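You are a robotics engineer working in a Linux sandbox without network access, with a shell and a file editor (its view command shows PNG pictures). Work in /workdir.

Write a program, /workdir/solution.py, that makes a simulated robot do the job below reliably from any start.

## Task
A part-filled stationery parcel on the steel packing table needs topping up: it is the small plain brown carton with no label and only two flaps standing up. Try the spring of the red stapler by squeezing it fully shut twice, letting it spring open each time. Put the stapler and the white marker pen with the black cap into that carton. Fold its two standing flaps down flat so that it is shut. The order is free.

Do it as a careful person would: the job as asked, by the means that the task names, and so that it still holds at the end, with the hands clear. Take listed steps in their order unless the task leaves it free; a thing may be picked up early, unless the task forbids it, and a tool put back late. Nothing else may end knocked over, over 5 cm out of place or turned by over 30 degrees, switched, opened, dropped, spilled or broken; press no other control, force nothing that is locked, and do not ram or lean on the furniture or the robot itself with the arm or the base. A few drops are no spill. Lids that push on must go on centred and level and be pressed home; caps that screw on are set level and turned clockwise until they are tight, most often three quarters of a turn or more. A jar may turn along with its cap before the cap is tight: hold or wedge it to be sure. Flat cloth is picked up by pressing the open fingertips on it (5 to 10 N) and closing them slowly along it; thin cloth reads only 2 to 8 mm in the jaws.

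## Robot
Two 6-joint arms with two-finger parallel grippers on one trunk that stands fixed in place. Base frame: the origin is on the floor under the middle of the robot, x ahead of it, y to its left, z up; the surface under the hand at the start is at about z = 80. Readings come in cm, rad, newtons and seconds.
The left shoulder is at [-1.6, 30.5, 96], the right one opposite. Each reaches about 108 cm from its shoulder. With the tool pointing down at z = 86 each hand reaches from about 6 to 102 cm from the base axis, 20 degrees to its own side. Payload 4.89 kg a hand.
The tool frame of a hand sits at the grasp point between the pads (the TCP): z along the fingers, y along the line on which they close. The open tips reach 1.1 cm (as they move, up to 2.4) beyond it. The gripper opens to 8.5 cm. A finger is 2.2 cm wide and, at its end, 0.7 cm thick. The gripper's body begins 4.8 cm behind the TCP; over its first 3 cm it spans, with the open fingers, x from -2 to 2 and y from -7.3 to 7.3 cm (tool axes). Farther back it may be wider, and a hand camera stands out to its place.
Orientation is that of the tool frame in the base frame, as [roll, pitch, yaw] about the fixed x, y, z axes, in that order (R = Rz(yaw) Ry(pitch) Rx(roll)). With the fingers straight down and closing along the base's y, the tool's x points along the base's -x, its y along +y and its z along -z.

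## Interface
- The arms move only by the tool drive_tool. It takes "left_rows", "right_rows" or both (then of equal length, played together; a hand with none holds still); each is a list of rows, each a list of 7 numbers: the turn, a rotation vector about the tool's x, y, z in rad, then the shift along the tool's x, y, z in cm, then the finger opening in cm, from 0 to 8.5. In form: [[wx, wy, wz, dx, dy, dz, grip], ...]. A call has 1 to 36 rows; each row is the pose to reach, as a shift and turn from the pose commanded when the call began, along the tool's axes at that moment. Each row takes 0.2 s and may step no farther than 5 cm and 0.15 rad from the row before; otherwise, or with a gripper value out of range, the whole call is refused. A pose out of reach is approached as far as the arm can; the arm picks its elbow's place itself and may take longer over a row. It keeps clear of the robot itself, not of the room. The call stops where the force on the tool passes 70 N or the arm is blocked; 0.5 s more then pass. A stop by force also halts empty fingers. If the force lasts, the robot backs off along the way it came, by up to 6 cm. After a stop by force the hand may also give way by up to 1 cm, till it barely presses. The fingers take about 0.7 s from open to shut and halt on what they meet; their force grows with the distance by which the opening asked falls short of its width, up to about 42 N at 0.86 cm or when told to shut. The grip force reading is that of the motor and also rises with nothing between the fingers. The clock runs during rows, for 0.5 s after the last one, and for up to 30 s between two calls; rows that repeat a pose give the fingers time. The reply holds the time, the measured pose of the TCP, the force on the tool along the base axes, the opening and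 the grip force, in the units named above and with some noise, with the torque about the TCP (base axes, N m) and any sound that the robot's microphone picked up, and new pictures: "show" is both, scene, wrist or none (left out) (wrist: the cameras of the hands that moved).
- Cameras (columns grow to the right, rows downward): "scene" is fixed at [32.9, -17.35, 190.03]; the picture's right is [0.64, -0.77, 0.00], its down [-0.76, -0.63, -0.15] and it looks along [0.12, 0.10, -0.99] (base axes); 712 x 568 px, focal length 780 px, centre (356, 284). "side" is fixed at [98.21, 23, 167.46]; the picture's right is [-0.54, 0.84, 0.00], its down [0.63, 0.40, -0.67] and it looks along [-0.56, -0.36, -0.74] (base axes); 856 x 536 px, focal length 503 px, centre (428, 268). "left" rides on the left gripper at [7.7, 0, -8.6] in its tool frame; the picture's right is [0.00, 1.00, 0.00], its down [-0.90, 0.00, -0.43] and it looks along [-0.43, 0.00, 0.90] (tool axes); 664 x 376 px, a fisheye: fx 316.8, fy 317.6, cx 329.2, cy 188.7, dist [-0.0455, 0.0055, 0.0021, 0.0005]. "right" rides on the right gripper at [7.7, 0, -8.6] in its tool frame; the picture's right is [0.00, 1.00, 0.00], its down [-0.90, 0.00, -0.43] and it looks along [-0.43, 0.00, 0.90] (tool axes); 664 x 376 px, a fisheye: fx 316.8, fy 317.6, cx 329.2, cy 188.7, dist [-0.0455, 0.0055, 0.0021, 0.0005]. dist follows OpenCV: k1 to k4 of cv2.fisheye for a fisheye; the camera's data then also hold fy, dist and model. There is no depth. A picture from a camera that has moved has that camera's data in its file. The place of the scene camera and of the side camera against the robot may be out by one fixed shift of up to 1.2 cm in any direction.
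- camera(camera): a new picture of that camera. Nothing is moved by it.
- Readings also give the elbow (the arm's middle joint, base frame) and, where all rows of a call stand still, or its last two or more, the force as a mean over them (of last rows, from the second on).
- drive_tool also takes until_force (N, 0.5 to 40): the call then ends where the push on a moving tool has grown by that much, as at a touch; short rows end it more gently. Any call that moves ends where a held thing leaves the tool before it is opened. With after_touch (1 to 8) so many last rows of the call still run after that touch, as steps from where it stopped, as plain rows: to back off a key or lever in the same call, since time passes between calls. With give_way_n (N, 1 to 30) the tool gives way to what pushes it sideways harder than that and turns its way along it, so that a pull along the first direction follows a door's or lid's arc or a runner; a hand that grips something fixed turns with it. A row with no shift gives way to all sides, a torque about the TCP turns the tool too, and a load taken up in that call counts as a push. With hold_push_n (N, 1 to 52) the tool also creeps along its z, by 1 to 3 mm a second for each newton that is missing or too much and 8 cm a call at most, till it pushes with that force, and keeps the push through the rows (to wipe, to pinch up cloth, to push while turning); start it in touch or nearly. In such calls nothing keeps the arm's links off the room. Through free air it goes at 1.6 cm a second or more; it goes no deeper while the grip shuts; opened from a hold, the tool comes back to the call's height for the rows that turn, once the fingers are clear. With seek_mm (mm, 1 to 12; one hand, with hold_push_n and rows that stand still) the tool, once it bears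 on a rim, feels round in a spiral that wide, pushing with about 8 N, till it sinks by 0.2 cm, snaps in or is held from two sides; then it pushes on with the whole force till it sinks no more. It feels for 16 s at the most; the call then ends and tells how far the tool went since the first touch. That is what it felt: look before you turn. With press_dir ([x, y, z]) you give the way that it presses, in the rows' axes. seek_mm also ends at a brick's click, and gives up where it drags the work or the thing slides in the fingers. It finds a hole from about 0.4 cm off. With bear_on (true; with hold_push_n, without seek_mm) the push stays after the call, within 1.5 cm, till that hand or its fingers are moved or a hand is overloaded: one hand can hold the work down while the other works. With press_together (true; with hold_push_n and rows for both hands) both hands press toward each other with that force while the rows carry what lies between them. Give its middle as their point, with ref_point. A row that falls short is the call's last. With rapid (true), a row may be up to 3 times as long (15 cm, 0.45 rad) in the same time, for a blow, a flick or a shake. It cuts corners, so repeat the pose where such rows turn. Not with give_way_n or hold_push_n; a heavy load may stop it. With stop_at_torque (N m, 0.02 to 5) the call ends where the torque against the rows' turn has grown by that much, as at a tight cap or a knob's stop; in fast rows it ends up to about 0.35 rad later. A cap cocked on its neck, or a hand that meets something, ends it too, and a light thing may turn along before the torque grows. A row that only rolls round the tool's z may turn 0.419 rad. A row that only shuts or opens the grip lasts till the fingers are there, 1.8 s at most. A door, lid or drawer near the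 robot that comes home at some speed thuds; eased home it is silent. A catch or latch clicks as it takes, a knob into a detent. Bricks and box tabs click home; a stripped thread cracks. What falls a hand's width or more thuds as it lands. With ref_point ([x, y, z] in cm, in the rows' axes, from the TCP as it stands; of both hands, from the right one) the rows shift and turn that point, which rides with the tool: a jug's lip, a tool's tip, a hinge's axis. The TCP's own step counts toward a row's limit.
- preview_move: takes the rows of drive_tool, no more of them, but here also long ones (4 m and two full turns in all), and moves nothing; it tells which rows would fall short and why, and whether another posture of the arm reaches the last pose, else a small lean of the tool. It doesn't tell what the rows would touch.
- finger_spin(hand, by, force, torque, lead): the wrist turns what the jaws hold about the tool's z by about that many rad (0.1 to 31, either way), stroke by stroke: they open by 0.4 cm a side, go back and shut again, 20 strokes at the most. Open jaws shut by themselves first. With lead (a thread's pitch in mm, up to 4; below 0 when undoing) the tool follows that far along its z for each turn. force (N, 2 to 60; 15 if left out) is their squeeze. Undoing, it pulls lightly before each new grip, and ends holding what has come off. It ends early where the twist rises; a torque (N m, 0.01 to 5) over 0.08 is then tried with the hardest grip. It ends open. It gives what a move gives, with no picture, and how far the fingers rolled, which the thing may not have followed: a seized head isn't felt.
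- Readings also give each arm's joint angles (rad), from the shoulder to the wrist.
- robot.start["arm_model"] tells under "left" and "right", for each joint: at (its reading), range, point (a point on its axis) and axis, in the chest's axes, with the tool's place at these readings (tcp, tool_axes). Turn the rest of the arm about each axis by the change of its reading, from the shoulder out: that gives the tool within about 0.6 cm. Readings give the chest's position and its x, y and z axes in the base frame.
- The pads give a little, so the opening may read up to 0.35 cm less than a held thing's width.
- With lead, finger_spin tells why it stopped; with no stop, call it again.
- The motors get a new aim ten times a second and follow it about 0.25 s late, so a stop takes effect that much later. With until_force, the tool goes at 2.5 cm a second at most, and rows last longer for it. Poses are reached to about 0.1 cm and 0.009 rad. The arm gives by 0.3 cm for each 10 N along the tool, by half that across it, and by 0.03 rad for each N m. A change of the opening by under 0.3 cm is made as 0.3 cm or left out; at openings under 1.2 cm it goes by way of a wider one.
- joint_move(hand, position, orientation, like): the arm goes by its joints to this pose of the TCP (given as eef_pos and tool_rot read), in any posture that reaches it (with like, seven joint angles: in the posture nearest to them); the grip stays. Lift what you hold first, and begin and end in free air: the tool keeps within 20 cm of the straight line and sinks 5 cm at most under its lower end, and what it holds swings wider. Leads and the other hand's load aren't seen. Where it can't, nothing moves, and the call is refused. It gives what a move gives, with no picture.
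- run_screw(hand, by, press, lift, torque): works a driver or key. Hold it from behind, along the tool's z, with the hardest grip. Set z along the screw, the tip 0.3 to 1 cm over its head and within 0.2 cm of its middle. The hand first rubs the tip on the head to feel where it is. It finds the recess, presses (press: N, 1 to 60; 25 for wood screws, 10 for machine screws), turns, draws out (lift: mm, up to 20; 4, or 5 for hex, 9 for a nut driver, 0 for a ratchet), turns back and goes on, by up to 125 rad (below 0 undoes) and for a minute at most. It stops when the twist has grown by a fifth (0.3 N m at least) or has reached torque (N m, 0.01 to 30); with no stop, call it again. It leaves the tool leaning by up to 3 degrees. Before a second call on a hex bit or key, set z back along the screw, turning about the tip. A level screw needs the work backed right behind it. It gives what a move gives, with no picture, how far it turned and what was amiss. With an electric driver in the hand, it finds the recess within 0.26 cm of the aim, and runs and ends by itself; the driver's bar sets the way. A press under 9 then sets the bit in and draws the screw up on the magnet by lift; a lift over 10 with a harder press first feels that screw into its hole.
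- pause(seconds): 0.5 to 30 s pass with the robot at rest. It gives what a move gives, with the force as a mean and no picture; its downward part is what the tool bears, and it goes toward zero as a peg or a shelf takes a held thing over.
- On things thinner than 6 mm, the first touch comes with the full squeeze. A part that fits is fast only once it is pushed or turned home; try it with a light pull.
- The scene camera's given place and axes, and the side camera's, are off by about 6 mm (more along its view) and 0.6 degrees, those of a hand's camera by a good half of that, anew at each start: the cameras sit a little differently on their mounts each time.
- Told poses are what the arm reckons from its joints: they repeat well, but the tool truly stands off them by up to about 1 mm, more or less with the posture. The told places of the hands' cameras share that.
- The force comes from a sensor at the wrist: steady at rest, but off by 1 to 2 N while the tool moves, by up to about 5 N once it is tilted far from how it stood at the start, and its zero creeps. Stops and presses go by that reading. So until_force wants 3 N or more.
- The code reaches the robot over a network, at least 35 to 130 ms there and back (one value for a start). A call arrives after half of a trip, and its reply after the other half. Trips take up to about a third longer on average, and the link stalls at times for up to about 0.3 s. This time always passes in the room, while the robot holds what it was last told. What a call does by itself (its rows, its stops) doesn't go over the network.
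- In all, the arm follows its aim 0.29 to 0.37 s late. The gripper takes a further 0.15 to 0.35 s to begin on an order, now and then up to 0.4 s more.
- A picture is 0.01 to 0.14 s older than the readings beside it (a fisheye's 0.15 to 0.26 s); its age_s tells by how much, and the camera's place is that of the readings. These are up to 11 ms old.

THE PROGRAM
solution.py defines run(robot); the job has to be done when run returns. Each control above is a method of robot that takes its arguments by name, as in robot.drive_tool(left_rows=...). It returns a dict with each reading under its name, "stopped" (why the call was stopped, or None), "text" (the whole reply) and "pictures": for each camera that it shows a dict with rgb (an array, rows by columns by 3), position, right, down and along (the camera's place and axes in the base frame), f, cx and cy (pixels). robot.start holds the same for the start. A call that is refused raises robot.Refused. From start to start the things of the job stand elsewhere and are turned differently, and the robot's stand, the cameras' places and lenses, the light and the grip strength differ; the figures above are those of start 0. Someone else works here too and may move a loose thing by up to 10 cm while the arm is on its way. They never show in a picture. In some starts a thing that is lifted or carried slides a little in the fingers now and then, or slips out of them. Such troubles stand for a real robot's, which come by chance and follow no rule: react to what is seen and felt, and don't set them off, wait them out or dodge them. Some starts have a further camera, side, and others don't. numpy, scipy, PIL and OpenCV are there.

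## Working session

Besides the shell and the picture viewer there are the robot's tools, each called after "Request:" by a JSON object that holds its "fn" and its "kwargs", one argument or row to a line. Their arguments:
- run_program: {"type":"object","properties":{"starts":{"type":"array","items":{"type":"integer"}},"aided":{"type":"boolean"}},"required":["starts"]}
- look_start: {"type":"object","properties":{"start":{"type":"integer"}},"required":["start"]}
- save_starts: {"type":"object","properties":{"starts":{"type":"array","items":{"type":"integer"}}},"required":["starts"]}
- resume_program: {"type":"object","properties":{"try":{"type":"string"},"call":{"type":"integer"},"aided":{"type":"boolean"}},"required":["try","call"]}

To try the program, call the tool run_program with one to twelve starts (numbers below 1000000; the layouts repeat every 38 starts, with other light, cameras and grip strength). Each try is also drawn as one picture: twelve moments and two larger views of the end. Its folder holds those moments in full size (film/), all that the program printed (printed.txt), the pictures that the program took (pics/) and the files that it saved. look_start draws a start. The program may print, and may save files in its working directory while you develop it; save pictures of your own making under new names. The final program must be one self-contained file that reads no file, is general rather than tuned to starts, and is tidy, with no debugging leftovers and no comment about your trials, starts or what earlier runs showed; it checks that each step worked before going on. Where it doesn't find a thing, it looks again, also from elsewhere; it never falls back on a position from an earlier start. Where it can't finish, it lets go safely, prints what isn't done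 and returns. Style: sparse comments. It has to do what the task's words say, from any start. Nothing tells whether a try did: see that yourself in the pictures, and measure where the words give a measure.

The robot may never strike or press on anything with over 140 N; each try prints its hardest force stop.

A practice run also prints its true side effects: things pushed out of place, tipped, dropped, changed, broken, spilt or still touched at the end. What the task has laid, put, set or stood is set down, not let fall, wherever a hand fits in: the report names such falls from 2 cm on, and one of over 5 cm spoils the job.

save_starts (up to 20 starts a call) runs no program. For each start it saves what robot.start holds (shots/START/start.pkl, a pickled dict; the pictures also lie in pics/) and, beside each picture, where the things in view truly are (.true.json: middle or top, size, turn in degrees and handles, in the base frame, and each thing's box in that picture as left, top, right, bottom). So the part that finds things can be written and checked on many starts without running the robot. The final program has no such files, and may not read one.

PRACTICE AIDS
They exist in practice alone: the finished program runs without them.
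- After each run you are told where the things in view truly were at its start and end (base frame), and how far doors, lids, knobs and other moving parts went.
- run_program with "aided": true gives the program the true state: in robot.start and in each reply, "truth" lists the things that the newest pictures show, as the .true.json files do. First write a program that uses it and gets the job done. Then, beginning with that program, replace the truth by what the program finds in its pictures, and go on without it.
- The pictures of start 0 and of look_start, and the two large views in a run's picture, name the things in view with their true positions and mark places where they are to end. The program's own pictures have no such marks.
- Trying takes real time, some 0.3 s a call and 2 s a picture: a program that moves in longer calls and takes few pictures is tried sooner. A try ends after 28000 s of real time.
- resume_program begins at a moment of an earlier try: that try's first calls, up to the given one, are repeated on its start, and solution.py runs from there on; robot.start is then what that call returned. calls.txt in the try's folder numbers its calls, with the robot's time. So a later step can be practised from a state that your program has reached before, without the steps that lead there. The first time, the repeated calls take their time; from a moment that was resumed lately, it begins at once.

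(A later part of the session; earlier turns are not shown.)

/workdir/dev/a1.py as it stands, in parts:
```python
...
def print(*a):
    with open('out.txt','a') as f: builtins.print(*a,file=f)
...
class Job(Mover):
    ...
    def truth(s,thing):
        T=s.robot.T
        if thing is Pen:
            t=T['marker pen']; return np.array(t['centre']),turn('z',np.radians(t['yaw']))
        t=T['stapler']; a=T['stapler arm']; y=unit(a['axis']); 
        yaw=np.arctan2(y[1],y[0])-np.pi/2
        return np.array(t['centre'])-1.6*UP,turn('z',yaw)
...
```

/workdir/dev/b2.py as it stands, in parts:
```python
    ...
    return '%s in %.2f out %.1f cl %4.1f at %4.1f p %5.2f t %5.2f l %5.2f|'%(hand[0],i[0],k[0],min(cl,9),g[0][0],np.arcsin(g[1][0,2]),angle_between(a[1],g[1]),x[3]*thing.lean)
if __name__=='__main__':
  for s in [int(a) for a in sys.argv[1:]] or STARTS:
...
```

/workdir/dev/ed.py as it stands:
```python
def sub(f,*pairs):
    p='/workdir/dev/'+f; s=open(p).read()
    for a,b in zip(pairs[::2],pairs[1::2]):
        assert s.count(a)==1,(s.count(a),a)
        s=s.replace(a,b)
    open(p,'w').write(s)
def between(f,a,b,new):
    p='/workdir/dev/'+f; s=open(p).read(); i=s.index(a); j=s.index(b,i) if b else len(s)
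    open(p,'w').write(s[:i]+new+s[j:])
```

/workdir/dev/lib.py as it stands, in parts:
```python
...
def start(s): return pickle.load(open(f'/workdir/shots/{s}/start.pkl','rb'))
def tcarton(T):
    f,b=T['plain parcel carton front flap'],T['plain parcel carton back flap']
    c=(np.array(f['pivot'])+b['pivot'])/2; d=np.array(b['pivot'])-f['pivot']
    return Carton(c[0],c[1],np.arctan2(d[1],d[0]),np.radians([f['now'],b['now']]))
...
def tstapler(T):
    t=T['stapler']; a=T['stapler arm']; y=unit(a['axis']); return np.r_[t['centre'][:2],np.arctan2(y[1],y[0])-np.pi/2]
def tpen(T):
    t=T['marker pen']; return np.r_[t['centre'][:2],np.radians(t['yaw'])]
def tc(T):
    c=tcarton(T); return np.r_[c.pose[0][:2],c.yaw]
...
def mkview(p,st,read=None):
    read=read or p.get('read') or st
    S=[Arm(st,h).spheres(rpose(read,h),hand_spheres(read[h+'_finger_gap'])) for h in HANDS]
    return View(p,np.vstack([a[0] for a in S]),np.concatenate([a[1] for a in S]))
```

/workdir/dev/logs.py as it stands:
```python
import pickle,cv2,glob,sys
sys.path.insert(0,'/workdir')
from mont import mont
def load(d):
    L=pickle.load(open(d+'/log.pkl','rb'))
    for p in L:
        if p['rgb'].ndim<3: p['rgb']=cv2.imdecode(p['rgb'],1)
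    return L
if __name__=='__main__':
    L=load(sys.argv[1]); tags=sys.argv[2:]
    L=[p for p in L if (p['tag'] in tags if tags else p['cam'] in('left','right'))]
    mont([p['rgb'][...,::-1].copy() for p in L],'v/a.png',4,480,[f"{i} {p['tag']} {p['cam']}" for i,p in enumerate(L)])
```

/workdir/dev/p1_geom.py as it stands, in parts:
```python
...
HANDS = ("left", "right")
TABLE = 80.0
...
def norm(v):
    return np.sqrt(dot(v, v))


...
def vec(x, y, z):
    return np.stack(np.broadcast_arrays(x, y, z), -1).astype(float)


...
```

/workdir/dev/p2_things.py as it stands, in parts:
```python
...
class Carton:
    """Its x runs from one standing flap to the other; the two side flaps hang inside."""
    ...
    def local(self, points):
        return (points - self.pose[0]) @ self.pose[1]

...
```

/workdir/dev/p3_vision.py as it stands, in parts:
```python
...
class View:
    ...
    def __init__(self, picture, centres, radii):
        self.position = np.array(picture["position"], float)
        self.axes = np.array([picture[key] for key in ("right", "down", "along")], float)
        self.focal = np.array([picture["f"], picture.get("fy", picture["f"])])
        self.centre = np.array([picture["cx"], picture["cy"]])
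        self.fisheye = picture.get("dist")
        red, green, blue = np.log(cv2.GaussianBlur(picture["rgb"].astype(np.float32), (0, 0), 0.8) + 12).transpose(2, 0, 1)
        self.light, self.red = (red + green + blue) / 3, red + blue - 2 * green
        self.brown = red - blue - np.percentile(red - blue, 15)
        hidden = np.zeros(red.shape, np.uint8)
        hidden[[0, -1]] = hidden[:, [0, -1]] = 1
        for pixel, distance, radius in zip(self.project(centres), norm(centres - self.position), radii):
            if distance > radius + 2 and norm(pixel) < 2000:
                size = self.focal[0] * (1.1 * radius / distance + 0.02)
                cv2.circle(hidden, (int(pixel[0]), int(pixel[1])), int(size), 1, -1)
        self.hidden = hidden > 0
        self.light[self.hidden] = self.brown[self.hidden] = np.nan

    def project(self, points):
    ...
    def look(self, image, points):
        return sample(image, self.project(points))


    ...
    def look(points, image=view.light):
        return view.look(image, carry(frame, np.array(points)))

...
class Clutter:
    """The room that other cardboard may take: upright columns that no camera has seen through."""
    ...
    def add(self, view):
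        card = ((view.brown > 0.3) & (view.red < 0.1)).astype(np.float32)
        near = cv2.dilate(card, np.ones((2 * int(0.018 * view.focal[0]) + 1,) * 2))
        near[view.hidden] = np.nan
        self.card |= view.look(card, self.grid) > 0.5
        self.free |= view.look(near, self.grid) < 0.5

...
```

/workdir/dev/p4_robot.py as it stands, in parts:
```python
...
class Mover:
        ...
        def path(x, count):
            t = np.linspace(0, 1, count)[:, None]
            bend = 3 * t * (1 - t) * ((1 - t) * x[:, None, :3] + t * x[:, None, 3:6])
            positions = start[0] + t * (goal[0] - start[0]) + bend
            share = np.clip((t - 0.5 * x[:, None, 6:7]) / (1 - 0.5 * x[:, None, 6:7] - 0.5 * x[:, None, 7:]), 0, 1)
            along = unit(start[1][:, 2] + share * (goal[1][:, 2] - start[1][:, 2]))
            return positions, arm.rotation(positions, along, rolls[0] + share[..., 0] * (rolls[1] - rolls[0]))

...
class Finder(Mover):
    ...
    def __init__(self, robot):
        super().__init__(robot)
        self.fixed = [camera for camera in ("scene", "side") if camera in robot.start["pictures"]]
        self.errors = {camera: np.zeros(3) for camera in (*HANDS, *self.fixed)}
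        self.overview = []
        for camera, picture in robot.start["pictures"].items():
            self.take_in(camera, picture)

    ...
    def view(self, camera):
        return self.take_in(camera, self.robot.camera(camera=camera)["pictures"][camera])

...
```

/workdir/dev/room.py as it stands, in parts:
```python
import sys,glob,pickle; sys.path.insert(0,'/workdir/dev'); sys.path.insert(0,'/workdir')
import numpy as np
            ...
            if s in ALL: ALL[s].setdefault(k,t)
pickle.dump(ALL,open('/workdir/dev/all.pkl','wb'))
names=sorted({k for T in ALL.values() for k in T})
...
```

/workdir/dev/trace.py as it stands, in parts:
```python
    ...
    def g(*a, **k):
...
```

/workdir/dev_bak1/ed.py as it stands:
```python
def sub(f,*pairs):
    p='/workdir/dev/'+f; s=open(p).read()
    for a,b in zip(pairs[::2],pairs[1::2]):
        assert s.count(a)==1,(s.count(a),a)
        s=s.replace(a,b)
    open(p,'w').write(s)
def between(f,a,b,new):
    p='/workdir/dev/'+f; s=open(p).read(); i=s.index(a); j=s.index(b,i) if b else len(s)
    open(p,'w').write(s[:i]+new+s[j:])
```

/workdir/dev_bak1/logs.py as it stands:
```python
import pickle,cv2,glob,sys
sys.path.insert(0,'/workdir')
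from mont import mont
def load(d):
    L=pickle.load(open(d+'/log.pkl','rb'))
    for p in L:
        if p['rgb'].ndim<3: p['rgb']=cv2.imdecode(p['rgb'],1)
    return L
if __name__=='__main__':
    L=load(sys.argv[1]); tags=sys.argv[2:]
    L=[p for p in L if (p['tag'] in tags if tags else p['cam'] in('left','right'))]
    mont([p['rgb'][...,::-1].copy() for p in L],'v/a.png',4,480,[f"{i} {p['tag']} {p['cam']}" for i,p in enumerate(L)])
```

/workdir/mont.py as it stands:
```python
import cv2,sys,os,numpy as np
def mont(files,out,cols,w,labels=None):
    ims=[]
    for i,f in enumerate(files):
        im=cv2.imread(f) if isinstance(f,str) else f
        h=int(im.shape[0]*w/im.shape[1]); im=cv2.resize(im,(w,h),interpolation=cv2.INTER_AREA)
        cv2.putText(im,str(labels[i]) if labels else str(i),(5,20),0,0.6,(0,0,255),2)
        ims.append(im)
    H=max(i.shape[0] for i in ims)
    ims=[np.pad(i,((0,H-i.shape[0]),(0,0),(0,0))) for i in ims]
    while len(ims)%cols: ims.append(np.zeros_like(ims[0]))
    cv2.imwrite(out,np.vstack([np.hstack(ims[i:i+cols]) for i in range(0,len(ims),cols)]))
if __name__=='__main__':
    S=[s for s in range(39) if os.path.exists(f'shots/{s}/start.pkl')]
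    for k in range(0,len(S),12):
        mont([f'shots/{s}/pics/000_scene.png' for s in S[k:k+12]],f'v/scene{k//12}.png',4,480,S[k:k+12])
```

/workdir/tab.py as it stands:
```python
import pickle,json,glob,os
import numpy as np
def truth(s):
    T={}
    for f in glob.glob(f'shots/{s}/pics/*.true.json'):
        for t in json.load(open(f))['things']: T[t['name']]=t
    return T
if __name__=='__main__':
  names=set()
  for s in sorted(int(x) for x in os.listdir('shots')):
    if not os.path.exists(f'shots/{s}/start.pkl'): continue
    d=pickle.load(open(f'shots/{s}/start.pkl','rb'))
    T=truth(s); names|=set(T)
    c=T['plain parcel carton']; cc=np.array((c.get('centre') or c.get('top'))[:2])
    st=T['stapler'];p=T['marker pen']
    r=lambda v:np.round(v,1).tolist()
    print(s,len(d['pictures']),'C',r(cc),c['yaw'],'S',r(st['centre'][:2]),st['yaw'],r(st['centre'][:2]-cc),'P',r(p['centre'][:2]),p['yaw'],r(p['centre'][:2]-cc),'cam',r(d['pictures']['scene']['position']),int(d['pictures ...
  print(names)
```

```bash
cd /workdir && cat > dev/boxes.py <<'EOF'
"""True geometry of the other cartons, per layout."""
import sys,pickle; sys.path.insert(0,'/workdir/dev'); sys.path.insert(0,'/workdir')
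import numpy as np, cv2
from scipy.spatial.transform import Rotation
SPEC={'rice cracker case':(-95,(27.6,41,28),13.7,dict(front=97.2,back=98,left=-43.9,right=26.9)),
 'custard puff case':(-97,(30,42.8,30.8),14.9,dict(front=99,back=99.9,left=9.9,right=-8)),
 'long parcel carton':(-85,(18,20.8,20.2),9.7,dict(front=-10,back=-7,left=1.4,right=0)),
 'half packed parcel carton':(-3,(18,19.6,20.2),9.7,dict(front=-2.2,back=0,left=-6.2,right=-1.1))}
OUT=dict(front=(0,-1),back=(0,1),left=(-1,0),right=(1,0))
def Rz(d): return Rotation.from_euler('z',d,degrees=True).as_matrix()
def quads(name,xy,flaps=None,spec=None):
    """(origin, edge u, edge v) of every panel"""
    yaw,size,L,F=spec or SPEC[name]; F={**F,**(flaps or {})}; R=Rz(yaw); c=np.r_[xy,80.]; Q=[]; up=np.array([0,0,1.])
    for k,o in OUT.items():
        o=np.r_[o,0.]; t=np.array([-o[1],o[0],0]); d=abs(o[:2]@size[:2])/2; w=abs(t[:2]@size[:2]); o,t=R@o,R@t
        a=c+o*d-t*w/2; Q.append((a,t*w,up*size[2])); g=np.radians(F[k])
        Q.append((a+up*size[2],t*w,L*(up*np.cos(g)-o*np.sin(g))))
    Q.append((c-R@np.r_[size[:2],-1]/2,R[:,0]*size[0],R[:,1]*size[1]))
    return Q
def qdist(Q,P):
    Q=np.array(Q); d=P[...,None,:]-Q[:,0]
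    for i in (1,2):
        e=Q[:,i]; d=d-np.clip((d*e).sum(-1)/(e*e).sum(-1),0,1)[...,None]*e
    return np.sqrt((d*d).sum(-1)).min(-1)-0.15
def qpoints(Q,step=1.5):
    return np.vstack([(a+np.linspace(0,1,int(np.linalg.norm(u)/step)+2)[:,None,None]*u+np.linspace(0,1,int(np.linalg.norm(v)/step)+2)[:,None]*v).reshape(-1,3) for a,u,v in Q])
def render(view,Q,shape):
    m=np.zeros(shape,np.uint8); n=5; g=np.linspace(0,1,n+1)
    for a,u,v in Q:
        P=a+g[:,None,None]*u+g[:,None]*v; px=view.project(P); ok=(np.abs(px).max(-1)<1500)&((P-view.position)@view.axes[2]>0.5)
        if view.fisheye is not None:
            l=(P-view.position)@view.axes.T; r=np.hypot(l[...,0],l[...,1]); an=np.arctan2(r,l[...,2]); px=view.centre+view.focal*l[...,:2]*(an*(1-0.0455*an**2+0.0055*an**4)/r)[...,None]; ok=an<1.7
        for i in range(n):
            for j in range(n):
                ix=([i,i+1,i+1,i],[j,j,j+1,j+1])
                if ok[ix].all(): cv2.fillPoly(m,[np.round(px[ix]).astype(np.int32)],1)
    return m
def room(s): 
    B=pickle.load(open('/workdir/dev/boxes.pkl','rb'))[s%38]; return [q for n,(xy,f) in B.items() for q in quads(n,xy,f)]
if __name__=='__main__':
    import lib
    ALL=pickle.load(open('/workdir/dev/all.pkl','rb')); out={}
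    GRID={'rice cracker case':(96.3,-1.7),'custard puff case':(94,-70.4),'half packed parcel carton':(90.5,66.8)}
    for s,T in ALL.items():
        B={}; st=lib.start(s); T0=lib.truth(s); V=[lib.mkview(p,st) for p in st['pictures'].values()]; note=''
        for n,(yaw,size,L,F) in SPEC.items():
            fl={k:T0[f'{n} {k} flap']['now'] for k in OUT if f'{n} {k} flap' in T0}
            est=[np.array(U[f'{n} {k} flap']['pivot'][:2])-(Rz(yaw)@np.r_[np.array(OUT[k])*(np.array(size[:2])/2-.2),0])[:2] for U in (T0,T) for k in OUT if f'{n} {k} flap' in U]
            if est: B[n]=(est[0],fl); note+=' %s*%s'%(n[0],est[0].round(0))
            else:
                c=GRID.get(n) or lib.tc(T)[:2]+[-1.8,-47.2]; C=[np.add(c,(i,j)) for i in(-5,0,5) for j in(-5,0,5)]; sc=[]
                for xy in C:
                    sc.append(sum(np.nansum(render(v,quads(n,xy),v.light.shape)*np.where(v.hidden,0,np.where(v.brown>0.3,1,-1.))) for v in V))
                i=int(np.argmax(np.array(sc)-1e-3*np.array([np.linalg.norm(np.subtract(x,(50,0))) for x in C]))); B[n]=(C[i],{}); note+=' %s?%s%s'%(n[0],C[i].round(0),'' if np.ptp(sc)>500 else '!')
        out[s]=B
        Q=quads('rice cracker case',*B['rice cracker case']); Qa=[q for n,(xy,f) in B.items() for q in quads(n,xy,f)]
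        col=lambda x:min(qdist(Qa,np.r_[x[:2],z]) for z in range(82,125,2))
        print(s,note,'| pen %.0f stapler %.0f'%(col(lib.tpen(T0)),col(lib.tstapler(T0))))
    pickle.dump(out,open('/workdir/dev/boxes.pkl','wb'))
EOF
python3 dev/boxes.py
```

```text
0  r*[101.  -7.] c?[ 99. -75.] l*[ 54. -67.] h?[96. 62.] | pen 21 stapler 31
1  r*[96.  3.] c*[ 94. -65.] l*[ 49. -68.] h?[90. 67.] | pen 7 stapler 23
2  r?[101.  -7.] c?[ 89. -65.] l*[ 54. -62.] h?[96. 62.] | pen 20 stapler 43
3  r?[96. -2.] c?[ 94. -70.] l*[ 49. -70.] h?[90. 62.] | pen 21 stapler 34
4  r*[96. -2.] c*[ 94. -70.] l*[ 49. -84.] h?[90. 62.] | pen 16 stapler 30
5  r?[96. -2.] c?[ 94. -70.] l*[ 49. -62.] h?[90. 62.] | pen 10 stapler 26
7  r*[101.  -7.] c*[ 99. -75.] l*[ 54. -82.] h?[96. 62.] | pen 17 stapler 29
8  r*[91. -2.] c?[ 89. -70.] l*[ 44. -49.] h?[86. 62.] | pen 17 stapler 38
9  r?[96. -2.] c?[ 89. -70.] l*[ 49. -60.] h?[90. 67.] | pen 26 stapler 33
10  r?[96. -2.] c?[ 94. -70.] l*[ 53. -65.] h?[90. 62.] | pen 16 stapler 31
11  r*[96.  3.] c*[ 94. -65.] l*[ 49. -48.] h*[90. 67.] | pen 15 stapler 16
12  r?[96. -2.] c*[ 94. -70.] l*[ 49. -81.] h?[86. 72.] | pen 9 stapler 37
13  r*[96. -2.] c?[ 94. -70.] l*[ 49. -69.] h?[90. 62.] | pen 25 stapler 35
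14  r?[91.  3.] c?[ 89. -65.] l*[ 52. -60.] h?[86. 67.] | pen 16 stapler 33
15  r?[96. -2.] c?[ 94. -70.] l*[ 49. -57.] h?[90. 67.] | pen 17 stapler 33
16  r*[101.  -7.] c*[ 99. -75.] l*[ 54. -86.] h?[96. 62.] | pen 21 stapler 25
17  r?[101.  -2.] c?[ 99. -65.] l*[ 54. -48.] h?[96. 62.] | pen 31 stapler 34
18  r*[96. -7.] c?[ 94. -75.] l*[ 49. -56.] h?[86. 72.] | pen 16 stapler 35
19  r*[91.  3.] c*[ 89. -65.] l*[ 44. -66.] h?[86. 67.] | pen 25 stapler 33
20  r?[101.  -7.] c?[ 99. -75.] l?[ 54. -56.] h?[96. 72.] | pen 32 stapler 39
21  r?[96. -7.] c?[ 89. -65.] l?[ 56. -70.] h?[90. 62.] | pen 13 stapler 22
22  r*[96.  3.] c?[ 94. -65.] l*[ 49. -69.] h?[90. 67.] | pen 10 stapler 22
23  r*[101.  -2.] c?[ 99. -70.] l*[ 62. -65.] h?[96. 62.] | pen 16 stapler 37
24  r?[96. -2.] c?[ 94. -70.] l?[ 49. -68.] h?[90. 62.] | pen 24 stapler 32
25  r?[96. -2.] c?[ 94. -70.] l*[ 49. -83.] h?[90. 62.] | pen 13 stapler 38
26  r*[91.  3.] c*[ 89. -65.] l*[ 44. -52.] h*[85. 67.] | pen 19 stapler 43
27  r*[91.  3.] c?[ 89. -65.] l*[ 52. -60.] h?[86. 67.] | pen 19 stapler 36
28  r?[96. -7.] c?[ 94. -75.] l*[ 49. -66.] h?[90. 62.] | pen 13 stapler 37
29  r?[96. -7.] c?[ 94. -75.] l*[ 49. -82.] h?[90. 62.] | pen 27 stapler 38
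30  r*[91. -2.] c?[ 89. -70.] l*[ 51. -65.] h*[85. 62.] | pen 2 stapler 24
31  r*[91.  3.] c?[ 89. -65.] l*[ 44. -47.] h?[86. 67.] | pen 25 stapler 28
32  r?[96. -7.] c?[ 89. -70.] l*[ 54. -70.] h?[90. 62.] | pen 18 stapler 41
33  r?[101.  -2.] c?[ 99. -70.] l?[ 54. -71.] h?[96. 62.] | pen 14 stapler 32
34  r?[96. -7.] c?[ 94. -75.] l*[ 49. -76.] h?[90. 62.] | pen 12 stapler 16
35  r?[96.  3.] c?[ 94. -65.] l*[ 49. -45.] h?[90. 67.] | pen 11 stapler 37
36  r*[96. -2.] c*[ 94. -70.] l*[ 49. -85.] h*[90. 62.] | pen 20 stapler 29
37  r*[96.  3.] c*[ 94. -65.] l*[ 49. -43.] h*[90. 67.] | pen 13 stapler 24
```

```bash
cd /workdir && python3 - <<'EOF'
import sys; sys.path.insert(0,'dev')
from ed import *
between('p3_vision.py','class Clutter:',None,'''class Clutter:
    """The room that other cardboard may take: the cells that show as cardboard in every view of them."""
    STEP, CORNER = 2.0, vec(24, -100, TABLE + 2)

    def __init__(self):
        self.grid = self.CORNER + self.STEP * np.moveaxis(np.indices((44, 100, 28)), 0, -1)
        self.free, self.card = np.zeros((2, *self.grid.shape[:3]), bool)
        self.field = np.full(self.free.shape, 99.0)

    def add(self, view):
        card = cv2.morphologyEx(((view.brown > 0.27) & (view.red < 0.1)).astype(np.uint8), cv2.MORPH_OPEN, np.ones((3, 3)))
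        pixels = np.where(view.hidden, np.nan, cv2.distanceTransform(1 - card, cv2.DIST_L2, 3)).astype(np.float32)
        off = view.look(pixels, self.grid) * norm(self.grid - view.position) / view.focal[0]
        self.card |= off < 1.0
        self.free |= off > 1.5

    def update(self, carton):
        solid = self.card & ~self.free & (self.grid[..., 2] < TABLE + 43)
        solid[0] = False
        if carton:
            solid &= np.abs(carton.local(self.grid)[..., :2]).max(-1) > Carton.HALF + 6
        if solid.any():
            self.field = self.STEP * (ndimage.distance_transform_edt(~solid) - ndimage.distance_transform_edt(solid))

    def distance(self, points):
        cells = np.moveaxis((points - self.CORNER) / self.STEP, -1, 0)
        return ndimage.map_coordinates(self.field, cells, order=1, mode="nearest") - self.STEP / 2
''')
EOF
cat > dev/v14.py <<'EOF'
import sys,glob,time; sys.path.insert(0,'/workdir/dev')
from lib import *
import boxes
SIDE='side' in sys.argv; ims=[]
for r in [a for a in sys.argv[1:] if a!='side']:
    s=int(r.split('start')[1]); st=start(s%38); A=load(r); T=truth(s%38); C=Clutter(); Q=boxes.room(s); c=tcarton(T); t0=time.time()
    for k,p in st['pictures'].items():
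        if k!='side' or SIDE: C.add(mkview(p,st))
    n=0
    for p in A:
        if p['cam'] in HANDS and p['read'][p['cam']+'_eef_pos'][2]<105: break
        if p['cam']!='side' or SIDE: C.add(mkview(p,st)); n+=1
    C.update(c); P=boxes.qpoints(Q); P=P[(P[:,0]<85)&(P[:,2]>92)&(P[:,1]>-50)&(P[:,1]<60)]; d=C.distance(P); o=f'{r[5:]:12s} n{n} miss>1: {np.mean(d>1):.2f} max {d.max():.1f} at {P[d.argmax()].round(0)} '
    for x in (tpen(T),tstapler(T)):
        col=vec(x[0],x[1],np.arange(84,122,2.)); td=boxes.qdist(Q,col); o+='| true %.0f est %.0f '%(td.min(),C.distance(col).min())
    print(o,'%.2fs'%((time.time()-t0)/(n+3)))
    solid=C.field<0; h=(solid*C.grid[...,2]).max(-1); im=cv2.applyColorMap(np.uint8(np.clip((h-80)/44,0,1)*255),cv2.COLORMAP_JET); im[h==0]=255; im=cv2.resize(im,None,fx=4,fy=4,interpolation=0)
    for q in boxes.qpoints(Q,1)[::3]:
        if q[2]>99: im[int(np.clip((q[0]-23)*2,0,im.shape[0]-1)),int(np.clip((q[1]+101)*2,0,im.shape[1]-1))]=0
    for x in (tpen(T),tstapler(T),tc(T)): cv2.circle(im,(int((x[1]+101)*2),int((x[0]-23)*2)),4,(255,0,255),-1)
    ims.append(im)
mont(ims,'v/a.png',3,400,[str(i) for i in range(len(ims))])
EOF
python3 dev/v14.py runs/010_start{1,7,16,19,22,36} runs/012_start{4,23,37} runs/013_start{11,30} runs/009_start26
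```

```text
010_start1   n7 miss>1: 0.22 max 11.0 at [ 84.  57. 110.] | true 7 est 3 | true 23 est 2  0.04s
010_start7   n7 miss>1: 0.03 max 10.5 at [ 85.  53. 110.] | true 17 est -3 | true 29 est 7  0.03s
010_start16  n7 miss>1: 0.03 max 11.4 at [ 85.  53. 110.] | true 21 est 11 | true 25 est 8  0.03s
010_start19  n7 miss>1: 0.20 max 10.7 at [ 84.  57. 110.] | true 25 est 7 | true 33 est 19  0.03s
010_start22  n7 miss>1: 0.13 max 9.6 at [ 84.  57. 110.] | true 10 est 6 | true 22 est -2  0.03s
010_start36  n7 miss>1: 0.23 max 10.1 at [ 79.  23. 118.] | true 20 est 4 | true 29 est 13  0.03s
012_start4   n7 miss>1: 0.28 max 14.8 at [ 82.  23. 118.] | true 16 est 2 | true 30 est 5  0.03s
012_start23  n7 miss>1: 0.04 max 6.8 at [ 84.  23. 118.] | true 16 est 1 | true 37 est 6  0.03s
012_start37  n7 miss>1: 0.16 max 9.6 at [ 74. -50. 123.] | true 13 est 8 | true 24 est -4  0.03s
013_start11  n7 miss>1: 0.09 max 9.9 at [ 85. -50. 115.] | true 15 est 1 | true 16 est 2  0.03s
013_start30  n9 miss>1: 0.41 max 5.7 at [ 84.  -2. 106.] | true 2 est 1 | true 24 est -3  0.03s
009_start26  n7 miss>1: 0.28 max 10.9 at [ 32. -49. 110.] | true 19 est 6 | true 43 est -3  0.03s
```

View /workdir/v/a.png

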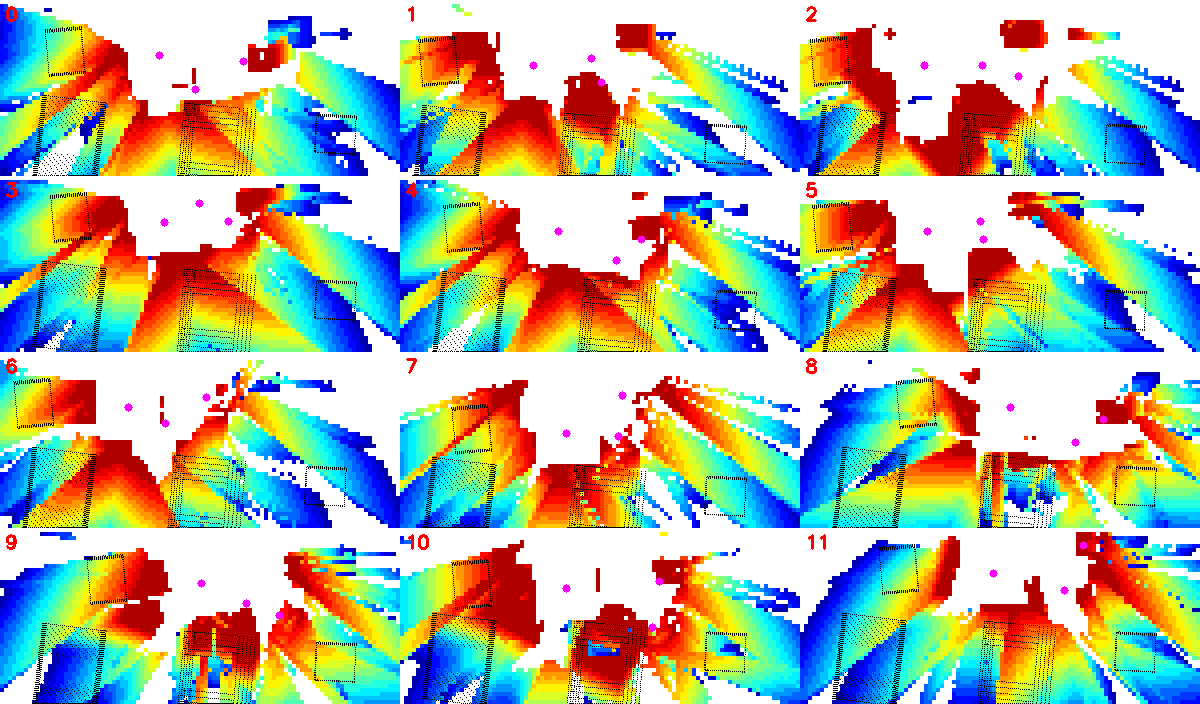

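```bash
cd /workdir && cat > dev/v15.py <<'EOF'
import sys; sys.path.insert(0,'/workdir/dev')
from lib import *
import boxes
ims=[];lab=[]
for a in sys.argv[1:]:
    r,tags=a.split(':'); r='runs/'+r; s=int(r.split('start')[1]); st=start(s%38); A=load(r); Q=boxes.room(s)
    for t in tags.split(','):
        p=A[int(t)] if t.isdigit() else st['pictures'][t]; v=mkview(p,st); im=p['rgb'][...,::-1].copy()
        card=((v.brown>0.27)&(v.red<0.1)); m=boxes.render(v,Q,card.shape)>0
        im[m&~card&~v.hidden]=im[m&~card&~v.hidden]//2+np.uint8([127,0,0]); im[~m&card]=im[~m&card]//2+np.uint8([0,110,0]); im[v.hidden]//=3
        ims.append(im); lab.append(r[5:]+' '+t)
mont(ims,'v/a.png',3,440,lab)
EOF
python3 dev/v15.py 010_start36:scene,left,2,3,4,5,6 012_start4:5,6
```

```text
(no output)
```

View /workdir/v/a.png

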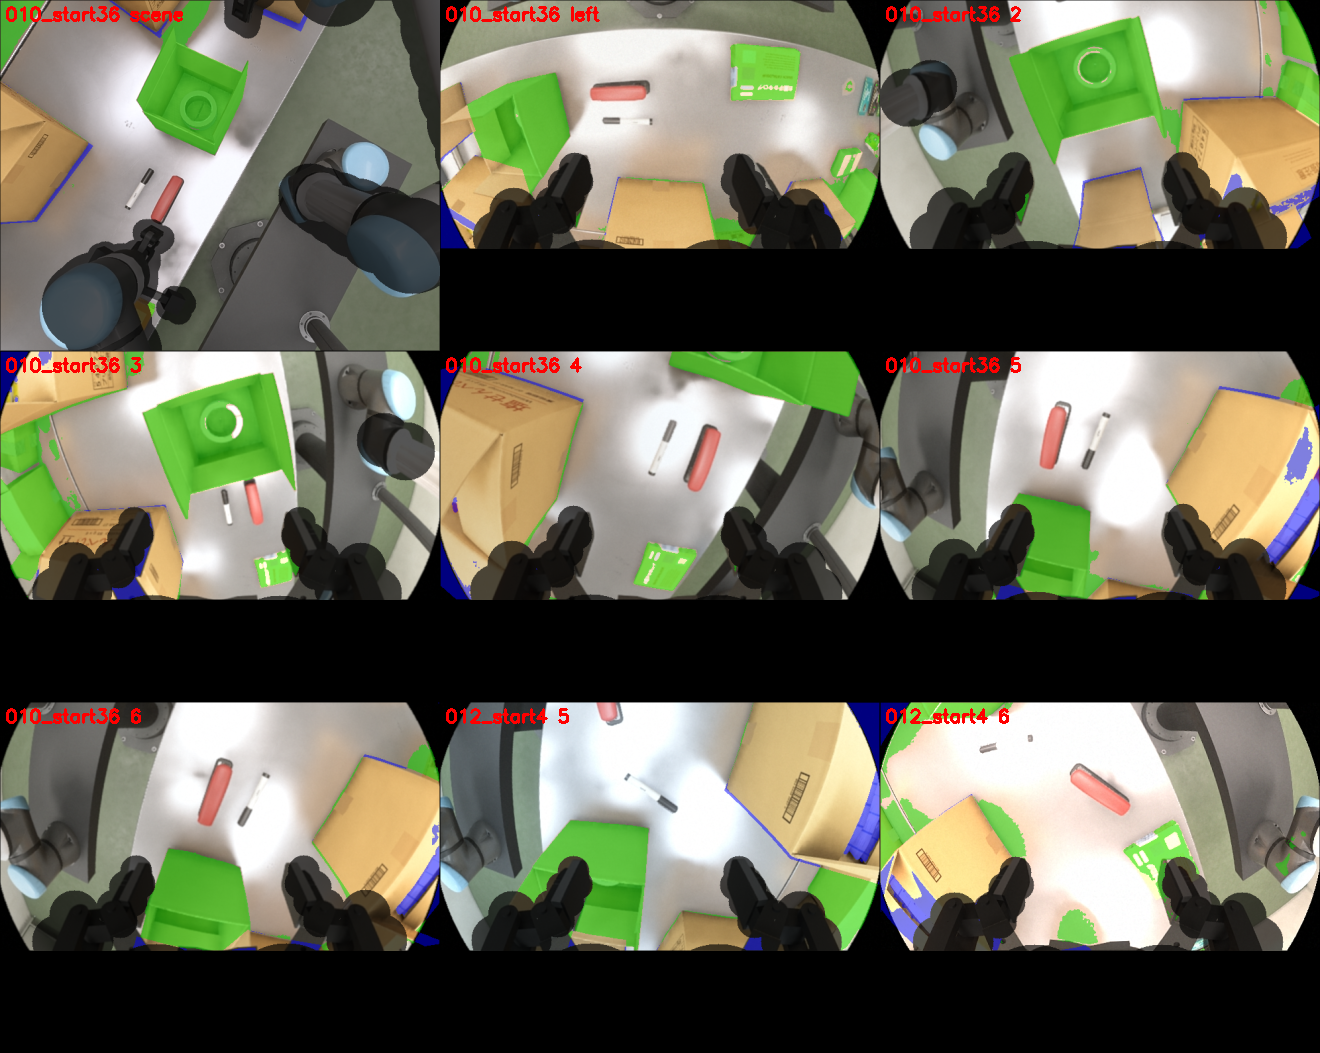

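```bash
cd /workdir && python3 - <<'EOF'
import sys; sys.path.insert(0,'dev')
from ed import *
between('p3_vision.py','class Clutter:','    def distance(self, points):\n        cells','''class Clutter:
    """The room that other cartons may take: cells that show as cardboard in every view, and stand or overhang."""
    STEP, CORNER, TALLEST, OVERHANG = 2.0, vec(20, -100, TABLE + 2), TABLE + 43, 13

    def __init__(self):
        self.grid = self.CORNER + self.STEP * np.moveaxis(np.indices((46, 100, 28)), 0, -1)
        self.free, self.card = np.zeros((2, *self.grid.shape[:3]), bool)
        self.field = np.full(self.free.shape, 99.0)

    def add(self, view):
        card = ndimage.binary_opening((view.brown > 0.27) & (view.red < 0.1), np.ones((3, 3)))
        # Small patches of other colours are glare, labels or goods in a carton, and tell of no free room.
        patches = ndimage.label(~card & ~view.hidden)[0]
        small = np.bincount(patches.ravel())[patches] < 0.06 * card.size
        pixels = np.where(view.hidden | small, np.nan, ndimage.distance_transform_edt(~card)).astype(np.float32)
        off = view.look(pixels, self.grid) * norm(self.grid - view.position) / view.focal[0]
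        self.card |= off < 1.0
        self.free |= off > 1.5

    def update(self, carton):
        height = self.grid[..., 2]
        solid = self.card & ~self.free & (height < self.TALLEST) & (self.grid[..., 0] > self.CORNER[0])
        if carton:
            solid &= np.abs(carton.local(self.grid)[..., :2]).max(-1) > Carton.HALF + 6
        standing = solid & np.logical_and.accumulate(~self.free, -1)
        tall = standing & (height > TABLE + 18)
        if tall.any():
            solid &= standing | (self.STEP * ndimage.distance_transform_edt(~tall) < self.OVERHANG)
            self.field = self.STEP * (ndimage.distance_transform_edt(~solid) - ndimage.distance_transform_edt(solid))

''')
sub('p3_vision.py','''        hidden[[0, -1]] = hidden[:, [0, -1]] = 1
''','''        hidden[[0, -1]] = hidden[:, [0, -1]] = 1
        if self.fisheye is not None:
            hidden[norm((np.dstack(np.indices(red.shape)[::-1]) - self.centre) / self.focal) > 0.98] = 1
''')
EOF
grep -n "angle < 1.02" dev/p3_vision.py; python3 -c "
a=1.02;print(a*(1-0.0455*a*a+0.0055*a**4+0.0021*a**6))"; python3 dev/v14.py runs/010_start{1,7,16,19,22,36} runs/012_start{4,23,37} runs/013_start{11,30} runs/009_start26
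```

```text
35:        return self.centre + self.focal * flat * (np.where(angle < 1.02, bent, 9) / radius)[..., None]
0.9801997203196634
010_start1   n7 miss>1: 0.23 max 11.1 at [ 84.  57. 110.] | true 7 est 3 | true 23 est 14  0.08s
010_start7   n7 miss>1: 0.03 max 11.7 at [ 85.  53. 110.] | true 17 est 3 | true 29 est 15  0.07s
010_start16  n7 miss>1: 0.03 max 13.9 at [ 85.  53. 110.] | true 21 est 11 | true 25 est 10  0.07s
010_start19  n7 miss>1: 0.20 max 10.8 at [ 84.  57. 110.] | true 25 est 12 | true 33 est 20  0.07s
010_start22  n7 miss>1: 0.14 max 9.9 at [ 84.  57. 110.] | true 10 est 6 | true 22 est 11  0.07s
010_start36  n7 miss>1: 0.25 max 10.4 at [ 78.  23. 118.] | true 20 est 6 | true 29 est 15  0.07s
012_start4   n7 miss>1: 0.31 max 15.3 at [ 84.  23. 118.] | true 16 est 10 | true 30 est 15  0.07s
012_start23  n7 miss>1: 0.03 max 6.8 at [ 84.  23. 118.] | true 16 est 4 | true 37 est 24  0.07s
012_start37  n7 miss>1: 0.36 max 18.8 at [ 78.  28. 118.] | true 13 est 18 | true 24 est 20  0.07s
013_start11  n7 miss>1: 0.09 max 9.9 at [ 85. -50. 115.] | true 15 est 8 | true 16 est 4  0.07s
013_start30  n9 miss>1: 0.43 max 7.8 at [ 85.  22. 118.] | true 2 est 1 | true 24 est 24  0.07s
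009_start26  n7 miss>1: 0.28 max 10.9 at [ 32. -49. 110.] | true 19 est 11 | true 43 est 5  0.07s
```

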